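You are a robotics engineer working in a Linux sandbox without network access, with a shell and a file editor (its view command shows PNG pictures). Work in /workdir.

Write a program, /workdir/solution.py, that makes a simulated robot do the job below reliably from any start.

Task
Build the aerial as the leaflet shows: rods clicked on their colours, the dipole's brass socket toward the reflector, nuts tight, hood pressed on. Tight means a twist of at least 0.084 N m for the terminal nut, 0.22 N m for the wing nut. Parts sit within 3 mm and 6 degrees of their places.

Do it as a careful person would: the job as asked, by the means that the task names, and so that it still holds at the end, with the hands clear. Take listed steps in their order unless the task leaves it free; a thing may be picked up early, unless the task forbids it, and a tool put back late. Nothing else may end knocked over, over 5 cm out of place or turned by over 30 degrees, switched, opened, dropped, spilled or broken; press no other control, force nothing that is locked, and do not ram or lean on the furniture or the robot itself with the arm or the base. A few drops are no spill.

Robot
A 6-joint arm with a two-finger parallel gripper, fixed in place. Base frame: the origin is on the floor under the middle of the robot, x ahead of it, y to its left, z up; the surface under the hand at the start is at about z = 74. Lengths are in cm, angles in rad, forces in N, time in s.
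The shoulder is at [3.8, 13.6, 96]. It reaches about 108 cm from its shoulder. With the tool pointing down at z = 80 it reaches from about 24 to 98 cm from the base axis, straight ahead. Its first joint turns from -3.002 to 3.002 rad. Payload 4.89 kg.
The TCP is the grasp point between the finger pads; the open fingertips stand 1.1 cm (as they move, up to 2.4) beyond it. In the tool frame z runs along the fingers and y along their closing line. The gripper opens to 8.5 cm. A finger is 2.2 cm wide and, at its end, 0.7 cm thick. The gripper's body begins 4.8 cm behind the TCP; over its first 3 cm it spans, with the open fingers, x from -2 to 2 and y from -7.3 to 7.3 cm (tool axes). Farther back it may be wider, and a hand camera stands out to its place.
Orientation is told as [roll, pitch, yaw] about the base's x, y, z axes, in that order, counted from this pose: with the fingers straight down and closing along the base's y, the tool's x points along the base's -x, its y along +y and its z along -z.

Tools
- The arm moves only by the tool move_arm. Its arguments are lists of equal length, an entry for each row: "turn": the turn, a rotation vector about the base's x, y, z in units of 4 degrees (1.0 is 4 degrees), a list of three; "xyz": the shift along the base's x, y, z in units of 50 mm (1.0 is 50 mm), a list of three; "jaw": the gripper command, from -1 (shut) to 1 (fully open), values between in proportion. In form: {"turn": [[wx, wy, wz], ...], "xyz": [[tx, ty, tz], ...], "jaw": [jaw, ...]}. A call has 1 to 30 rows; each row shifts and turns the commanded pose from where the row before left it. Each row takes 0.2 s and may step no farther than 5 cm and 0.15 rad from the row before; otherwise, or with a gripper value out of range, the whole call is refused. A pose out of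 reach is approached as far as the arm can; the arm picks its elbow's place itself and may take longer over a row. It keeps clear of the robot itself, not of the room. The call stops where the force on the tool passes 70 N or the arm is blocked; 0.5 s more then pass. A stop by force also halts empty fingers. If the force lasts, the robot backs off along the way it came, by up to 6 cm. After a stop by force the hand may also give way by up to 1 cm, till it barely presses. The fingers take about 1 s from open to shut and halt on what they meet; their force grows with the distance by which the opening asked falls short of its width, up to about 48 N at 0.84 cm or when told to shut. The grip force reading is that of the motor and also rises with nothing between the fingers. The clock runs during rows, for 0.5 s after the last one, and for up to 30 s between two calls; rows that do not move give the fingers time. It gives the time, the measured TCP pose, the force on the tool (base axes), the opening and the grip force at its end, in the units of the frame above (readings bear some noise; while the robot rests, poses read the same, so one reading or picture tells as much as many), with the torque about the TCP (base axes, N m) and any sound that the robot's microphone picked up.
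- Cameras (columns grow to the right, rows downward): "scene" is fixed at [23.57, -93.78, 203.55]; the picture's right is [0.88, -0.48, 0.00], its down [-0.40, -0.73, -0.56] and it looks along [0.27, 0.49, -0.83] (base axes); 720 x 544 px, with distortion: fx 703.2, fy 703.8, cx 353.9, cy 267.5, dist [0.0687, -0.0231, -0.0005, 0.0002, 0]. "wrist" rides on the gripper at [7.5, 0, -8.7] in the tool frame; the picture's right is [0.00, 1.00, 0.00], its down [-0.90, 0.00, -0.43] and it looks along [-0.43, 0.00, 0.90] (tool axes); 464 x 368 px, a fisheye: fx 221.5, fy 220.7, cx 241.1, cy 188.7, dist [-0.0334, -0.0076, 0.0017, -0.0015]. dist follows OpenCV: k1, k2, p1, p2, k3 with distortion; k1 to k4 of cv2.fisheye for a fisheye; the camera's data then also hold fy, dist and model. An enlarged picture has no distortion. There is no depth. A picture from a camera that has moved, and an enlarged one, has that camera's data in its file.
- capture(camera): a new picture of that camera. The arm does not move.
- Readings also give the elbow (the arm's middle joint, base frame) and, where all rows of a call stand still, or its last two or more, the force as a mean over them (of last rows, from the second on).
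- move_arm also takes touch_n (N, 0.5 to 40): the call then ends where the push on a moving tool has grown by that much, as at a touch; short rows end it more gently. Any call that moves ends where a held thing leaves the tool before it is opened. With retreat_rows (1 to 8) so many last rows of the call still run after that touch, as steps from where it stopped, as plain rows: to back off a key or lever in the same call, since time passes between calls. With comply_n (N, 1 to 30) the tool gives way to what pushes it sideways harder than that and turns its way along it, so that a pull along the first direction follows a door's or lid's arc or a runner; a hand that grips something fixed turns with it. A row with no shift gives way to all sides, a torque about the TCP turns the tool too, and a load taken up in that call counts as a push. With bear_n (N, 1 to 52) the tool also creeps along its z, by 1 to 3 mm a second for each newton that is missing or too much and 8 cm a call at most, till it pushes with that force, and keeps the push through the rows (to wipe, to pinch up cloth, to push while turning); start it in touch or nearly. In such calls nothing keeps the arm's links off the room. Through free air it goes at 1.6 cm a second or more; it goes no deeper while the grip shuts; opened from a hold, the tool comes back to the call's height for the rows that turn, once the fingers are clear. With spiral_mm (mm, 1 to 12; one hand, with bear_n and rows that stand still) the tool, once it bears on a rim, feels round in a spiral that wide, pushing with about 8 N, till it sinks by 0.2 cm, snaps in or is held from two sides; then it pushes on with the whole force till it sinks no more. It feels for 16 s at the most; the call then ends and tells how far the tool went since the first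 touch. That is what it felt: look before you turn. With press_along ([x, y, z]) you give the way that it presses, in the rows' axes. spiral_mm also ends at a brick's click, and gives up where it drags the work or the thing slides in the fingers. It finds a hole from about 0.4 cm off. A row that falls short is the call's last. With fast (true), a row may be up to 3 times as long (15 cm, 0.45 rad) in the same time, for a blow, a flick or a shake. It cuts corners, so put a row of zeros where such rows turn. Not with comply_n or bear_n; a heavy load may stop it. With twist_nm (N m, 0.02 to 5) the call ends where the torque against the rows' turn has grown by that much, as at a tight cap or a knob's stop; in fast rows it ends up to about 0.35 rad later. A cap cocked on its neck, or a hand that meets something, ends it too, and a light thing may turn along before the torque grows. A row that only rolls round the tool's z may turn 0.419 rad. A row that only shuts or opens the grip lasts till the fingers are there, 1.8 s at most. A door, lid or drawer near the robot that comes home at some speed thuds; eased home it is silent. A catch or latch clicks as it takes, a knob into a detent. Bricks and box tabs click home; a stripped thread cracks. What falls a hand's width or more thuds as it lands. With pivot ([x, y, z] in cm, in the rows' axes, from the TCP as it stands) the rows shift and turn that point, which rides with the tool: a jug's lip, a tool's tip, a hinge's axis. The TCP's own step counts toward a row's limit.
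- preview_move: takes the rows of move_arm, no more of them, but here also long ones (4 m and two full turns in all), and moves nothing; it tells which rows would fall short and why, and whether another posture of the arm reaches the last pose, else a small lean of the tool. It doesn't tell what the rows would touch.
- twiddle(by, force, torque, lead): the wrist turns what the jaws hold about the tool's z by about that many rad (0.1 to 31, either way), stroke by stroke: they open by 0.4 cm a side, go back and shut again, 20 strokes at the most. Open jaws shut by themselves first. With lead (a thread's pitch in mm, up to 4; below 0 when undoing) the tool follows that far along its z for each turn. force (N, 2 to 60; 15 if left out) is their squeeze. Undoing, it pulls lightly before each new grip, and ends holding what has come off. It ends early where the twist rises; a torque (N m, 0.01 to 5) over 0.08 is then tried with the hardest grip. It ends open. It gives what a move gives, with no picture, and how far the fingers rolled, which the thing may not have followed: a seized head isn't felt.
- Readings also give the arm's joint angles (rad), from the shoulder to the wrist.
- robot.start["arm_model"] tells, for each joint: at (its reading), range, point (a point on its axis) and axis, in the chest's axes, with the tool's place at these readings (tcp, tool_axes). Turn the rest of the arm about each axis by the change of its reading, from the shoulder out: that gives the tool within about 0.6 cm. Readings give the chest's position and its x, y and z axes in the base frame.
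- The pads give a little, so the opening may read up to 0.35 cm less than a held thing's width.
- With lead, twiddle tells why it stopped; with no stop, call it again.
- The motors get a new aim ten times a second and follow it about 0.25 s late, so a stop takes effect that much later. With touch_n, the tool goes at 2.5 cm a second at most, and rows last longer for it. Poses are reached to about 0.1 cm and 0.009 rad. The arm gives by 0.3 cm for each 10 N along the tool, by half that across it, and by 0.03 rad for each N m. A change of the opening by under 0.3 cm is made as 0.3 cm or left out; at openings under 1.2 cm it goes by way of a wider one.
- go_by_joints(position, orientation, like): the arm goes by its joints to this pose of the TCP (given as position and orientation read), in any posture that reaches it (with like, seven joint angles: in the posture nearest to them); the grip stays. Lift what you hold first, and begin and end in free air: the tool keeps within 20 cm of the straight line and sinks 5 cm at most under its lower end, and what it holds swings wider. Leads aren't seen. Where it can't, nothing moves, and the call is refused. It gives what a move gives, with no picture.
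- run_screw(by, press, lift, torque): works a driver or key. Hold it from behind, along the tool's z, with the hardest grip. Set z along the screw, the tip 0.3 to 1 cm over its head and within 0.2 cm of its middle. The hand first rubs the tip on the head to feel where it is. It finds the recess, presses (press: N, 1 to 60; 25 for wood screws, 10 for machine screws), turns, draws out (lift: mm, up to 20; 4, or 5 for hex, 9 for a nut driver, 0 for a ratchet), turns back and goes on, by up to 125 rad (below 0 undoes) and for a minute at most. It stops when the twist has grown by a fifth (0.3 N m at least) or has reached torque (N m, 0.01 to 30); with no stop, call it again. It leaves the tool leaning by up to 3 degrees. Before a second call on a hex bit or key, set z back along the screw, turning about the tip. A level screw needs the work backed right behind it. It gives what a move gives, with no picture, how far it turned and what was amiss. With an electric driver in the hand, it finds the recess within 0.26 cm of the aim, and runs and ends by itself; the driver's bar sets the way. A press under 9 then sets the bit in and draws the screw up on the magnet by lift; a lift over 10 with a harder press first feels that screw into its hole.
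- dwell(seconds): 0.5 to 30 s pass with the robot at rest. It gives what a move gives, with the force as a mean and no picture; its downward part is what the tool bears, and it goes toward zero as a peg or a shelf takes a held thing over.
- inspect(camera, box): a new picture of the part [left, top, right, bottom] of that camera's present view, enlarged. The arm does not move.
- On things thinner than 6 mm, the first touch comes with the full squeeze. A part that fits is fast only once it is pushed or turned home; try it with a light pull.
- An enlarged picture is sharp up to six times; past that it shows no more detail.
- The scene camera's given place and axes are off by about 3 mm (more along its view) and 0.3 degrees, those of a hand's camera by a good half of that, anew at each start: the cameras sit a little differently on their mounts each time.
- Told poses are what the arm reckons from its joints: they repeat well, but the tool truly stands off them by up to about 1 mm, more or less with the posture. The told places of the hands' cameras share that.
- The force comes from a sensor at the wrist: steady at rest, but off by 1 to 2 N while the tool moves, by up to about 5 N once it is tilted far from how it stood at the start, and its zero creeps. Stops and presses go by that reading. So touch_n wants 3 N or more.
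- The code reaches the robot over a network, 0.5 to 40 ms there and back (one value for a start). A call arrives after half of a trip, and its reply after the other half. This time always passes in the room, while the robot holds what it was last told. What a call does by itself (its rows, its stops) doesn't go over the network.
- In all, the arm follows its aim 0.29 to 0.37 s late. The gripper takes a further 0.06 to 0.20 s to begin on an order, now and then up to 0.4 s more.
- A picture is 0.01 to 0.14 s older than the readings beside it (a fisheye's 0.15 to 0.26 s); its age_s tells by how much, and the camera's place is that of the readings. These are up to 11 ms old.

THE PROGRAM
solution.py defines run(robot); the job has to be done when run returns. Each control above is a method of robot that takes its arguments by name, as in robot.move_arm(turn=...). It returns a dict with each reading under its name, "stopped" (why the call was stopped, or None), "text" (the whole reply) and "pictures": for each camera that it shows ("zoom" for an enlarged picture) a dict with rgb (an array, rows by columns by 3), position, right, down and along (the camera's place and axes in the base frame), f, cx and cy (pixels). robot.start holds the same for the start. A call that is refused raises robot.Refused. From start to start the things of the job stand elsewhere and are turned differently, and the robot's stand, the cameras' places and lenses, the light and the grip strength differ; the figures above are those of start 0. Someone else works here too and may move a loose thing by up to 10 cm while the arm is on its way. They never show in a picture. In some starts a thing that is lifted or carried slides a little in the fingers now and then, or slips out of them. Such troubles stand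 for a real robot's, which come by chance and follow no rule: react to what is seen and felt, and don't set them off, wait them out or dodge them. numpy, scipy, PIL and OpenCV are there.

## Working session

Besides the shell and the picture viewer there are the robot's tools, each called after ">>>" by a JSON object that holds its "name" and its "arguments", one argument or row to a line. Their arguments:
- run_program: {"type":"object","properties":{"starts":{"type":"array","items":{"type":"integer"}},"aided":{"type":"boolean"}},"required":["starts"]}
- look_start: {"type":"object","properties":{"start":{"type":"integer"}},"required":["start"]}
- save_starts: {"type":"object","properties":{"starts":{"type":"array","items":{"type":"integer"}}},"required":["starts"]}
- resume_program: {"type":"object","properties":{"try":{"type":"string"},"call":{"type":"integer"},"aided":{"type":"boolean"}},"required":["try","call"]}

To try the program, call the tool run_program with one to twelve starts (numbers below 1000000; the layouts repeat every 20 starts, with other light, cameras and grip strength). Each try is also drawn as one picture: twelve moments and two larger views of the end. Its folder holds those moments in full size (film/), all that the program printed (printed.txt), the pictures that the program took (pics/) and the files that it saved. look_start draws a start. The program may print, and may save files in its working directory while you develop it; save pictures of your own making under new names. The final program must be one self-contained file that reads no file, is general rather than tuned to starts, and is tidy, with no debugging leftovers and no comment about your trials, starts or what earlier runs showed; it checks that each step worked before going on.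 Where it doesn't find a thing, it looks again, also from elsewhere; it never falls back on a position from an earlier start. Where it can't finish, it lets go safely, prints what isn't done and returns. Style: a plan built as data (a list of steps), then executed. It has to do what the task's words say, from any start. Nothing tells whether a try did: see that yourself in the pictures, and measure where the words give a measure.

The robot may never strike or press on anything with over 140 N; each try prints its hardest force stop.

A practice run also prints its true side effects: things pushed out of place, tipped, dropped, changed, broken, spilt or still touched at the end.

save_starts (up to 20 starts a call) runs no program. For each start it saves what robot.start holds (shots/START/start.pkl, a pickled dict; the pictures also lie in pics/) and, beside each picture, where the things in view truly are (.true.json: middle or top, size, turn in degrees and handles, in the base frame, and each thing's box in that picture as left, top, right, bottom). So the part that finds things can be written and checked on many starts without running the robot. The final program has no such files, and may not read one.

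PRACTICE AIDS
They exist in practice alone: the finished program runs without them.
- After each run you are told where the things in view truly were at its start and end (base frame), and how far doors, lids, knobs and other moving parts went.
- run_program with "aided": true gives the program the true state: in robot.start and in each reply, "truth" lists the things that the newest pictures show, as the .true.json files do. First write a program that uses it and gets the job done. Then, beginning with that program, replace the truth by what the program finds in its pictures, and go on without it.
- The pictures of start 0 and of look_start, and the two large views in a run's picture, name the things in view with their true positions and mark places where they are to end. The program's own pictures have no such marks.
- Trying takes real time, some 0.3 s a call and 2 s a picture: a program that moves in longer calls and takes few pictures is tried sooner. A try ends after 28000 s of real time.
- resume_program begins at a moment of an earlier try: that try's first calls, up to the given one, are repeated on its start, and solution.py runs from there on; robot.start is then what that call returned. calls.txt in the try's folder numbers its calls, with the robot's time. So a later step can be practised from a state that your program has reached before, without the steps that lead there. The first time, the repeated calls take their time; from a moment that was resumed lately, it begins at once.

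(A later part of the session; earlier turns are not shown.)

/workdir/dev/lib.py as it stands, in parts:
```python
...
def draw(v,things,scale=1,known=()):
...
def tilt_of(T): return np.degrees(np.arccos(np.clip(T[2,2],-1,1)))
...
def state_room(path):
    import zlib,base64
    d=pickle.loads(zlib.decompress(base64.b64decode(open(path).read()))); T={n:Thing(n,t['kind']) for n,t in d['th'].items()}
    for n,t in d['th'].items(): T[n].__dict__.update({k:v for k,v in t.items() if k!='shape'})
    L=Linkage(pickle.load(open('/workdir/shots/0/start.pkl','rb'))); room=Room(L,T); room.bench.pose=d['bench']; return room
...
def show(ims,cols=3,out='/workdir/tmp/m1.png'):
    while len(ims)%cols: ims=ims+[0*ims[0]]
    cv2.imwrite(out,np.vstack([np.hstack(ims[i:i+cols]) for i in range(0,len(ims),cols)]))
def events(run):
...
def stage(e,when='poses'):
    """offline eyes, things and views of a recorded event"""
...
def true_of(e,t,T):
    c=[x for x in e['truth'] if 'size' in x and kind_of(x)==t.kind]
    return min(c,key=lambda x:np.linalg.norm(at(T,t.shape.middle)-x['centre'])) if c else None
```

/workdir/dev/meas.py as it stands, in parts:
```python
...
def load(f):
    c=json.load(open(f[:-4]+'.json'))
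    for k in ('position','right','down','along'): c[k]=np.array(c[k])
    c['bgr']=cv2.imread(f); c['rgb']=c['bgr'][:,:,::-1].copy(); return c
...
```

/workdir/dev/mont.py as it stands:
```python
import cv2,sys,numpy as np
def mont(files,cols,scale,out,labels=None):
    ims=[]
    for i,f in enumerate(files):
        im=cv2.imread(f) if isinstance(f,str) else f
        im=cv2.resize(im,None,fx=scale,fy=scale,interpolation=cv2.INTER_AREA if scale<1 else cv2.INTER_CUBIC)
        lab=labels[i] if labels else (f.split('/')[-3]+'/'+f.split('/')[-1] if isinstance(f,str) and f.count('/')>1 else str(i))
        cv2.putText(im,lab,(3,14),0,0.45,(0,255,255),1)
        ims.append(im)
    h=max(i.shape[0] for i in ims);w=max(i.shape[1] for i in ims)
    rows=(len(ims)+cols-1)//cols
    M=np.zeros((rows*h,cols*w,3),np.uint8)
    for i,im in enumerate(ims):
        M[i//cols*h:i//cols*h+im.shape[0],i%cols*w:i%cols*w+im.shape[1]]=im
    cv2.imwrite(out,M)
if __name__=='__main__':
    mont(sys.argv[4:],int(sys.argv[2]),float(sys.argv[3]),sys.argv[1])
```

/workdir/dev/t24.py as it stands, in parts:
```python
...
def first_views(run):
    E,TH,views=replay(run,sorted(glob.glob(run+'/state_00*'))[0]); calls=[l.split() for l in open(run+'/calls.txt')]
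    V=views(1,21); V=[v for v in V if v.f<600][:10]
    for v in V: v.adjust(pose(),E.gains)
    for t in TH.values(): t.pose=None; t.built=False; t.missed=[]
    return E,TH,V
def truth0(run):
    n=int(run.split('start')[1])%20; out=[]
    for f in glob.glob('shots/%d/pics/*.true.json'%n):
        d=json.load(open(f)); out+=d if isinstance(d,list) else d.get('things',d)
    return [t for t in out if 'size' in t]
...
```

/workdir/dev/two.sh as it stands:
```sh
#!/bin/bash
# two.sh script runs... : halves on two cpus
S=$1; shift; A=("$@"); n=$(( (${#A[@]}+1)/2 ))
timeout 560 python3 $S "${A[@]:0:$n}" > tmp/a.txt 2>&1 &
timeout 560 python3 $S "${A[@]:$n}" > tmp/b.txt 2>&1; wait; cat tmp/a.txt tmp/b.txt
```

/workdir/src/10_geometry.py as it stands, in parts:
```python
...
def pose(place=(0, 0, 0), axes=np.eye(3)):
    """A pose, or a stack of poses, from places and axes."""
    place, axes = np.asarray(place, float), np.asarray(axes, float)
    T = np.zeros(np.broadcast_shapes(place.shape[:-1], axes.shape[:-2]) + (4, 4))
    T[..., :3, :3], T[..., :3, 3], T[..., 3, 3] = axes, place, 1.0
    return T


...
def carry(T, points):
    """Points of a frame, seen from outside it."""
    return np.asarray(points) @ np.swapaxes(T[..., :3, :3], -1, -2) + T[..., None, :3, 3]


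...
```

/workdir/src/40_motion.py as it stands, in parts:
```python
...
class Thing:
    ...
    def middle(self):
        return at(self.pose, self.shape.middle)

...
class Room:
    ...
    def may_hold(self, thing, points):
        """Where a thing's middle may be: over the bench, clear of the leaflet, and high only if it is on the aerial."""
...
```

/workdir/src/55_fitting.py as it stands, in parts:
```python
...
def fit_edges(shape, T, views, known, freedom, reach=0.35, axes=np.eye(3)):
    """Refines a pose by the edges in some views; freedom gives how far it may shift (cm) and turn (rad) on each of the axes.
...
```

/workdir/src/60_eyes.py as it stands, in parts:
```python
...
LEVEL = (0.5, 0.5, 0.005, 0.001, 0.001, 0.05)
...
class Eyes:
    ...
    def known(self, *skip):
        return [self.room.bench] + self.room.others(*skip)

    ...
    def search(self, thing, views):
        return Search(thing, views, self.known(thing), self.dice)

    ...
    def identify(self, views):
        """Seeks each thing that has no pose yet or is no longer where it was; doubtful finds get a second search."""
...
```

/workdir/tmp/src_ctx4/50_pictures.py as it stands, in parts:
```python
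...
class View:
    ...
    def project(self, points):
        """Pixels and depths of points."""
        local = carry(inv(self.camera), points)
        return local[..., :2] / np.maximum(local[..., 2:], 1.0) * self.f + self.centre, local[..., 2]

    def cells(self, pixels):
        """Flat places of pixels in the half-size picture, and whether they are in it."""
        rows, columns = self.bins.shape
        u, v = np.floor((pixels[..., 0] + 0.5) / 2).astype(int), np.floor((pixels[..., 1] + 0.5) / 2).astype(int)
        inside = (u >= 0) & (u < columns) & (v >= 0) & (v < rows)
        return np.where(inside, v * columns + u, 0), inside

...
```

```bash
cd /workdir; grep -n "SETBACK\|=== done" runs/037_start69/log.txt | cut -c1-200; python3 -c "
import json,glob
d=json.load(open(glob.glob('shots/2/pics/*scene.true.json')[0]))
for t in (d if isinstance(d,list) else d.get('things',d)): print({k:v for k,v in t.items() if k!='box'})
"
```

```text
5:  75 === done True find jig t 92.3 cpu 26
9:  87 SETBACK the red rod has moved op [None, 4.04, 4.04, None]
21: 141 === done True make_room reflector t 179.4 cpu 36
27: 163 === done True lay_on reflector t 211.2 cpu 41
40: 208 === done True start_thread wing nut t 270.9 cpu 44
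55: 280 === done True tighten wing nut t 397.4 cpu 45
56: 280 === done True make_room dipole t 397.4 cpu 45
65: 312 === done True click_on dipole t 446.2 cpu 49
70: 329 SETBACK the balun slipped out of the fingers op [1.8, 1.8, 0.96, 0.96]
78: 373 === done True lay_on balun t 522.9 cpu 53
91: 419 === done True start_thread first nut t 583.0 cpu 57
102: 470 === done True tighten first nut t 686.4 cpu 57
117: 531 SETBACK the second nut slipped out of the fingers op [1.28, 1.28, 0.44, 0.44]
128: 591 SETBACK the second nut slipped out of the fingers op [1.2, 1.2, 0.52, 0.52]
147: 680 === done True start_thread second nut t 952.1 cpu 75
159: 756 === done True tighten second nut t 1079.0 cpu 76
168: 788 === done True click_on hood t 1123.0 cpu 78
169: 788 === done True make_room red rod t 1123.0 cpu 78
180: 826 === done True click_on red rod t 1170.9 cpu 80
181: 826 === done True make_room orange rod t 1170.9 cpu 80
195: 880 === done True click_on orange rod t 1244.0 cpu 85
196: 880 === done True make_room yellow rod t 1244.0 cpu 85
205: 916 SETBACK the fingers met something on their way to the yellow rod op [3.56, None, 3.56, 3.56]
215: 956 SETBACK the yellow rod slipped out of the fingers op [2.0, 2.0, 1.04, 1.04]
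234:1037 SETBACK the yellow rod does not go onto its seat op [2.0, 2.0, 2.0, 2.0]
246:1078 === done True click_on yellow rod t 1523.4 cpu 101
247:1078 === done True make_room green rod t 1523.4 cpu 101
256:1114 SETBACK the fingers met something on their way to the green rod op [3.56, None, 3.56, 3.56]
265:1150 SETBACK the fingers met something on their way to the green rod op [3.52, None, 3.52, 3.52]
269:1164 SETBACK the fingers met something on their way to the green rod op [3.48, None, 3.48, 3.48]
288:1242 === done True click_on green rod t 1723.4 cpu 115
289:1242 === done True make_room blue rod t 1723.4 cpu 115
303:1297 === done True click_on blue rod t 1799.2 cpu 120
304:1298 === done True withdraw jig t 1800.8 cpu 120
{'name': 'reflector bar', 'centre': [43.0, -41.6, 75.0], 'size': [1.8, 24.0, 2.0], 'yaw': -178.0, 'tilt': 0, 'foot_top_z': [74.0, 76.0]}
{'name': 'balun board', 'centre': [86.3, -29.4, 74.6], 'size': [2.4, 5.8, 1.3], 'yaw': -153.0, 'tilt': 0, 'foot_top_z': [74.0, 75.3]}
{'name': 'wing nut', 'centre': [47.5, -22.8, 74.7], 'size': [3.7, 1.4, 1.7], 'yaw': 133.0, 'tilt': 90, 'foot_top_z': [74.0, 75.4]}
{'name': 'folded dipole', 'centre': [62.4, -31.6, 76.1], 'size': [5.2, 21.7, 4.3], 'yaw': 40.0, 'tilt': 0, 'foot_top_z': [74.0, 78.3]}
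{'name': 'terminal nut', 'centre': [49.4, -29.5, 74.6], 'size': [1.3, 1.3, 1.7], 'yaw': -51.0, 'tilt': 90, 'foot_top_z': [74.0, 75.3]}
{'name': 'terminal nut', 'centre': [51.7, -10.0, 74.6], 'size': [1.3, 1.3, 1.7], 'yaw': 105.0, 'tilt': 90, 'foot_top_z': [74.0, 75.3]}
{'name': 'weather hood', 'centre': [61.4, -55.3, 75.4], 'size': [4.2, 7.4, 2.9], 'yaw': 109.0, 'tilt': 0, 'foot_top_z': [74.0, 76.9]}
{'name': 'director rod', 'centre': [46.5, 13.1, 75.0], 'size': [2.0, 17.6, 3.0], 'yaw': -90.0, 'tilt': 90, 'foot_top_z': [74.0, 76.0]}
{'name': 'director rod', 'centre': [44.7, 24.5, 75.0], 'size': [2.0, 16.6, 3.0], 'yaw': -93.0, 'tilt': 90, 'foot_top_z': [74.0, 76.0]}
{'name': 'director rod', 'centre': [62.1, 18.4, 75.0], 'size': [2.0, 15.6, 3.0], 'yaw': 147.0, 'tilt': 90, 'foot_top_z': [74.0, 76.0]}
{'name': 'director rod', 'centre': [54.1, 3.3, 75.0], 'size': [2.0, 14.6, 3.0], 'yaw': -151.0, 'tilt': 90, 'foot_top_z': [74.0, 76.0]}
{'name': 'director rod', 'centre': [61.8, 45.3, 75.0], 'size': [2.0, 13.6, 3.0], 'yaw': -125.0, 'tilt': 90, 'foot_top_z': [74.0, 76.0]}
{'name': 'leaflet', 'centre': [84.4, 4.0, 87.3], 'size': [42.0, 19.3, 26.5], 'yaw': -84.0, 'tilt': 0, 'foot_top_z': [74.0, 100.5]}
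{'name': 'long batten', 'centre': [55.9, 28.6, 75.2], 'size': [20.5, 6.0, 2.4], 'yaw': -86.0, 'tilt': 0, 'foot_top_z': [74.0, 76.4]}
```

```bash
cd /workdir; cat > dev/t25.py <<'E'
exec(open('/workdir/dev/t24.py').read().split("if __name__")[0])
run=sys.argv[1]
E,TH,V=first_views(run); E.dice=np.random.default_rng(1); E.identify(V)
L=TH['leaflet']; print(L.pose.round(2), truth0(run) and [t for t in truth0(run) if t['name']=='leaflet'])
ims=[]
for v in V:
    px,d=v.project(carry(L.pose,L.shape.skin[:,:3])); 
    if v.cells(px)[1].mean()>.15: ims.append(draw(v,[t for t in TH.values()]))
print(len(ims)); show(ims[:6],3)
E
timeout 200 python3 dev/t25.py runs/037_start62
```

```text
[[ 0.12  0.99 -0.   87.02]
 [-0.99  0.12 -0.    4.81]
 [-0.    0.    1.   74.07]
 [ 0.    0.    0.    1.  ]] [{'name': 'leaflet', 'centre': [84.4, 4.0, 87.3], 'size': [42.0, 19.3, 26.5], 'yaw': -84.0, 'tilt': 0, 'foot_top_z': [74.0, 100.5], 'box': [84, 191, 324, 348]}, {'name': 'leaflet', 'centre': [84.4, 4.0, 87.3], 'size': [42.0, 19.3, 26.5], 'yaw': -84.0, 'tilt': 0, 'foot_top_z': [74.0, 100.5], 'box': [252, 10, 462, 222]}]
8
```

View /workdir/tmp/m1.png

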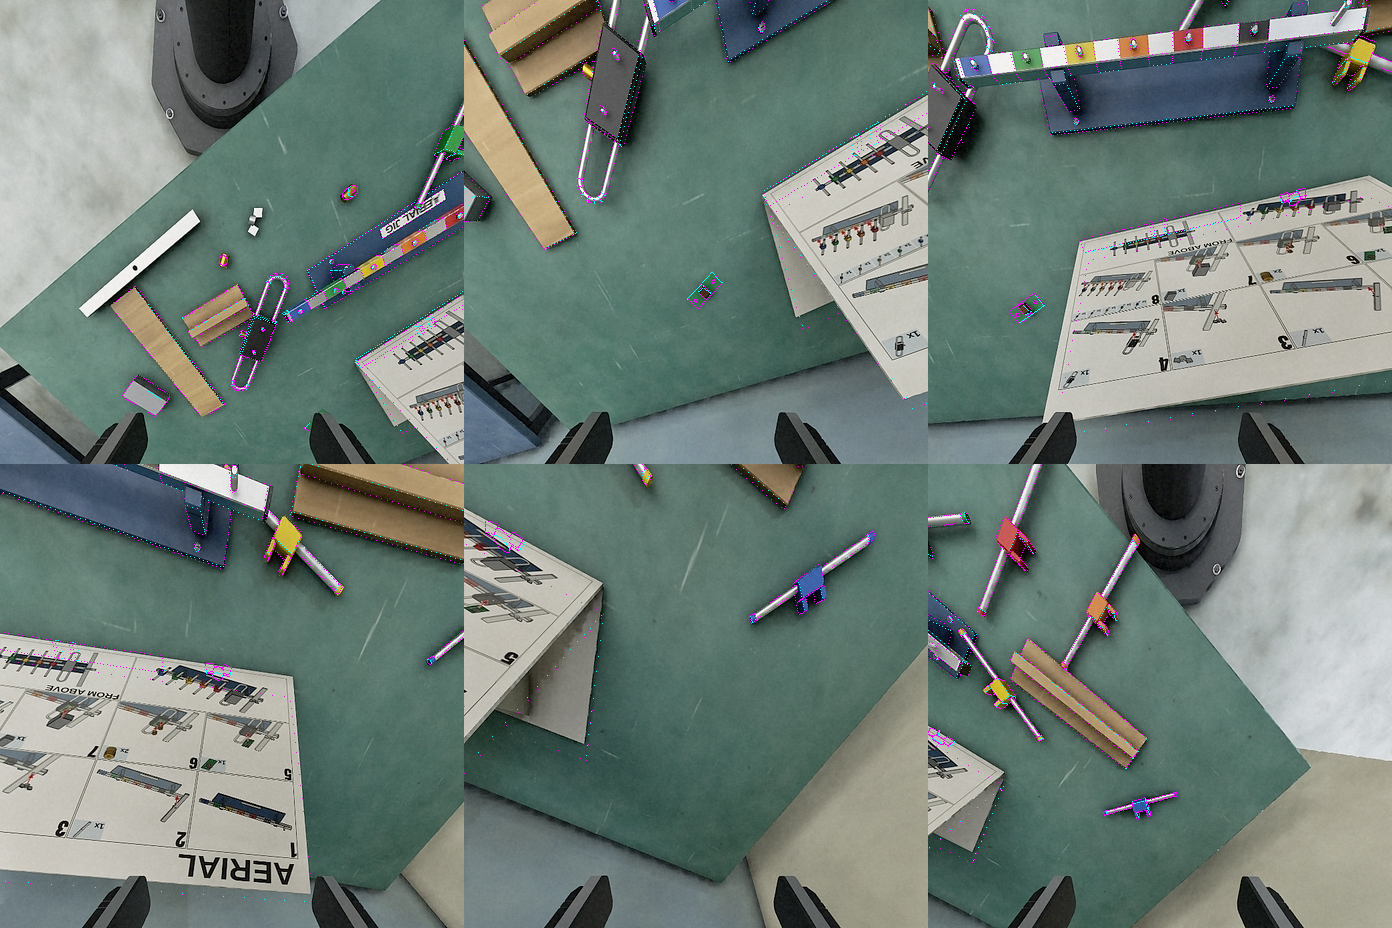

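```bash
cd /workdir; cat > dev/t26.py <<'E'
exec(open('/workdir/dev/t24.py').read().split("if __name__")[0])
for run in sys.argv[1:]:
  E,TH,V=first_views(run); L=TH['leaflet']; ref=state_room(run+'/state_00.txt').things['leaflet'].pose
  for seed in (1,2,3):
    E.dice=np.random.default_rng(seed); S=E.search(L,V); T=S.run(lambda p:E.room.may_hold(L,p)); t0=time.time(); out=[]
    for s in (0,-1.5,-3,-4.5,1.5):
        F,sh=fit_edges(L.shape,T@pose(s*Y),V,E.known(),(1.5,1.5,.005,.001,.001,.1),1.5)
        F,sh=fit_edges(L.shape,F,V,E.known(),LEVEL,.8)
        out.append('%.1f,%.1f,%.0f:%.2f'%(*F[:2,3],np.degrees(np.arctan2(F[1,0],F[0,0])),sh))
    print(run[-2:],'%.1f,%.1f,%.0f'%(*T[:2,3],np.degrees(np.arctan2(T[1,0],T[0,0]))),'|',*out,'%.1fs'%(time.time()-t0))
E
timeout 550 dev/two.sh dev/t26.py runs/037_start62 runs/037_start63 runs/037_start66 runs/037_start69
```

```text
62 86.9,5.7,-83 | 85.8,4.1,-84:0.49 85.7,4.1,-83:0.43 84.5,3.9,-84:0.60 84.5,3.9,-84:0.60 89.3,4.5,-83:0.28 0.7s
62 87.0,5.1,-83 | 85.8,4.1,-84:0.50 85.7,4.1,-83:0.43 84.5,4.0,-84:0.61 84.5,3.9,-84:0.60 88.1,4.6,-82:0.26 0.7s
62 87.0,5.7,-83 | 85.8,4.1,-84:0.49 85.8,4.1,-84:0.49 84.5,3.9,-84:0.60 84.5,3.9,-84:0.61 89.3,4.5,-84:0.28 0.7s
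63 112.2,23.1,-81 | 113.3,23.3,-82:0.79 113.3,23.3,-82:0.79 112.8,23.2,-81:0.49 110.0,22.7,-81:0.23 113.3,23.3,-82:0.78 0.7s
63 112.2,23.1,-81 | 113.3,23.3,-82:0.79 113.3,23.3,-82:0.79 112.2,23.1,-81:0.43 110.0,22.7,-81:0.23 113.3,23.3,-82:0.78 0.7s
63 112.2,23.1,-81 | 113.3,23.3,-82:0.79 113.3,23.3,-81:0.79 113.3,23.3,-81:0.79 110.0,22.7,-81:0.23 113.3,23.3,-82:0.78 0.7s
66 91.5,-13.8,-93 | 92.0,-14.0,-93:0.74 92.0,-14.0,-93:0.74 89.6,-13.8,-91:0.18 86.4,-13.8,-92:0.17 92.0,-14.0,-93:0.74 0.8s
66 91.5,-13.7,-93 | 92.0,-14.0,-93:0.74 92.0,-14.0,-93:0.74 89.7,-13.8,-91:0.19 86.4,-13.8,-92:0.17 92.0,-14.0,-93:0.74 0.7s
66 91.5,-13.7,-93 | 92.0,-14.0,-93:0.74 92.0,-14.0,-93:0.74 89.7,-13.8,-91:0.19 86.4,-13.8,-92:0.18 92.0,-14.0,-93:0.74 0.7s
69 96.7,-5.7,-83 | 97.5,-5.6,-83:0.75 97.5,-5.6,-83:0.74 93.3,-6.1,-84:0.32 93.6,-6.1,-84:0.34 97.5,-5.6,-83:0.75 0.7s
69 96.7,-5.7,-84 | 97.5,-5.6,-83:0.74 97.5,-5.6,-83:0.75 93.4,-6.1,-84:0.32 93.6,-6.1,-84:0.34 97.5,-5.6,-83:0.75 0.8s
69 96.7,-5.7,-83 | 97.5,-5.6,-83:0.75 97.5,-5.6,-83:0.75 93.3,-6.1,-84:0.32 93.6,-6.1,-84:0.34 97.5,-5.6,-83:0.76 0.8s
```

```bash
cd /workdir; grep -n "" runs/037_start63/log.txt | sed -n 20,62p | cut -c1-220; sed -n 230,246p runs/037_start63/calls.txt
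```

```text
20: 140     move_arm {'touch_n': 3} 8 p [61.81 35.64 76.46] F [0.8 1.5 0.7] M [-0.12 0.15 -0.22] op 2.56 stopped in row 8: touch 
21: 143 === done True make_room reflector t 190.5 cpu 34
22: 152 study reflector True [58.6 -15.4 75.2] tilt 37 lift -0.09 ERR [0.30 -0.12 0.25] tilt 38/0
23: 152 pick reflector w1.80 lean 37/0 hold [-2.52 -0.00 2.53] out [0.0 0.0 3.0] to [81.3 37.7 79.9] tilt 0
24: 159 SETBACK the fingers did not close on the reflector as they should op [2.75, 0.51, 2.79, 2.79]
25: 168 study reflector True [59.5 -14.9 75.2] tilt 39 lift -0.14 ERR [0.39 0.53 0.21] tilt 40/0
26: 168 pick reflector w1.80 lean 39/0 hold [2.52 0.00 2.73] out [-0.0 -0.0 3.0] to [81.3 37.7 79.9] tilt 0
27: 173     move_arm {} 3 p [57.89 -12.27 77.42] F [0.0 2.5 0.0] M [-0.24 -0.01 -0.23] op 1.01 stopped in row 2: the held thing left the tool 
28: 175 SETBACK the fingers did not close on the reflector as they should op [2.79, 1.01, 2.75, 2.75]
29: 184 study reflector True [60.0 -15.7 75.0] tilt 0 lift -0.00 ERR [-0.02 -0.17 -0.00] tilt 0/0
30: 184 pick reflector w1.80 lean 0/0 hold [-2.52 0.00 2.33] out [0.0 -0.0 3.0] to [81.3 37.7 79.9] tilt 0
31: 190   gripped 1.81
32: 192   in_hand reflector near [0.09 -0.10 0.00][-0.0 -0.0 0.0] 0.63 far [0.06 -0.10 0.14][-0.0 1.8 0.0] 0.73 ERR [0.04 -0.14 -0.03] tilt 0/0
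33: 194   brought reflector [-0.01 -0.02 0.05]
34: 197 === done True lay_on reflector t 263.4 cpu 40
35: 206 study wing nut True [96.2 -26.7 74.7] tilt 89 lift -0.00 ERR [-0.03 -0.07 -0.04] tilt 90/90
36: 206 pick wing nut w3.70 lean 14/46 hold [-0.05 -0.00 1.96] out [0.0 -0.0 3.0] to [66.5 -37.1 74.3] tilt 28
37: 212   gripped 3.72
38: 215   in_hand wing nut near [-0.27 0.10 -0.00][0.0 0.0 -0.0] 0.49 far [-0.31 0.10 0.04][0.0 0.0 -0.0] 0.51 ERR [-0.13 -0.14 -0.07] tilt 29/29
39: 217     move_arm {'touch_n': 3} 8 p [65.53 -37.30 76.57] F [0.2 1.6 2.2] M [-0.13 0.01 -0.15] op 3.72  
40: 229 study wing nut True [66.4 -37.2 74.8] tilt 0 lift -0.01 ERR [-0.06 -0.16 -0.07] tilt 0/0
41: 229 pick wing nut w3.70 lean 0/0 hold [0.00 -0.00 2.25] out [0.0 0.0 3.0] to [81.3 37.7 80.7] tilt 0
42: 235   gripped 3.69
43: 237   in_hand wing nut near [-0.05 -0.07 -0.00][-0.0 -0.0 0.0] 0.47 far [-0.13 -0.07 0.12][-0.0 0.4 0.0] 0.60 ERR [-0.06 -0.07 -0.05] tilt 0/0
44: 239     move_arm {'touch_n': 5} 8 p [81.22 37.77 84.54] F [0.3 0.3 -0.1] M [-0.01 -0.01 -0.02] op 3.69 stopped in row 6: touch 
45: 240   brought wing nut [0.02 0.01 0.68]
46: 241     move_arm {} 4 p [81.23 37.74 84.59] F [-0.5 0.3 -0.2] M [-0.03 -0.06 -0.03] op 2.56 stopped in row 4: the held thing left the tool 
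47: 242     move_arm {'bear_n': 4} 16 p [81.25 37.75 83.12] F [0.9 0.2 4.5] M [0.02 -0.03 0.08] op 2.89  
48: 243 SETBACK the wing nut slipped out of the fingers op [3.72, 2.56, 2.89, 2.83]
49: 264 identify missing []
50: 273 study wing nut False [56.4 -22.8 76.2] tilt 55 lift 0.55 ERR [-24.94 -60.60 -6.03] tilt 55/0
51: 282 study wing nut False [56.5 -38.7 74.9] tilt 0 lift 0.04 ERR [-24.83 -76.52 -7.32] tilt 0/0
52: 291 study wing nut False
53: 312 identify missing []
54: 321 study wing nut False [56.7 23.7 76.5] tilt 8 lift 1.59 ERR [-24.59 -14.14 -5.69] tilt 8/0
55: 330 study wing nut False [56.7 7.9 78.5] tilt 138 lift 2.91 ERR [-24.64 -29.94 -3.65] tilt 139/0
56: 339 study wing nut False [59.6 -2.5 80.5] tilt 84 lift 5.72 ERR [-21.65 -40.35 -1.74] tilt 85/0
57: 339 SETBACK the wing nut is not to be found op [None, 8.51, None, None]
58: 348 study wing nut False
59: 369 identify missing []
60: 378 study wing nut False [56.6 34.0 74.9] tilt 171 lift 0.00 ERR [-24.74 -3.83 -7.27] tilt 172/0
61: 387 study wing nut False [56.8 46.1 74.7] tilt 90 lift 0.00 ERR [-24.51 8.31 -7.53] tilt 90/0
62: 396 study wing nut False [55.8 60.7 75.1] tilt 91 lift 0.00 ERR [-25.46 22.94 -7.10] tilt 91/0
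230 311.3 s move_arm
231 313.7 s move_arm
232 313.7 s inspect
233 316.2 s move_arm
234 318.0 s move_arm
235 319.0 s move_arm
236 324.8 s move_arm
237 324.8 s inspect
238 325.7 s move_arm
239 327.5 s move_arm
240 328.5 s dwell
241 329.8 s move_arm
242 333.6 s move_arm
243 335.0 s move_arm
244 337.0 s move_arm
245 340.8 s move_arm
246 340.8 s inspect
```

```bash
cd /workdir; cat > dev/t27.py <<'E'
exec(open('/workdir/dev/lib.py').read())
run,n=sys.argv[1],int(sys.argv[2])
e=[e for e in events(run) if e['shots'] and e['shots'][0][0]<=n<=e['shots'][-1][0]][0]
E,TH,V=stage(e,'after'); t=TH[e['name']]
print(e['what'],e['name'],t.pose is not None and (t.middle().round(2),tilt_of(t.pose)),t.pose is not None and true_of(e,t,t.pose))
show([draw(v,[x for x in TH.values()]) for v in V[1::2]+V[::2]],min(3,len(V)))
E
timeout 200 python3 dev/t27.py runs/037_start63 152
```

```text
study reflector (array([ 58.6 , -15.42,  75.25]), np.float64(37.75012518160497)) {'name': 'reflector bar', 'centre': [58.3, -15.3, 75.0], 'size': [1.8, 24.0, 2.0], 'yaw': 1.0, 'tilt': 0, 'foot_top_z': [74.0, 76.0]}
```

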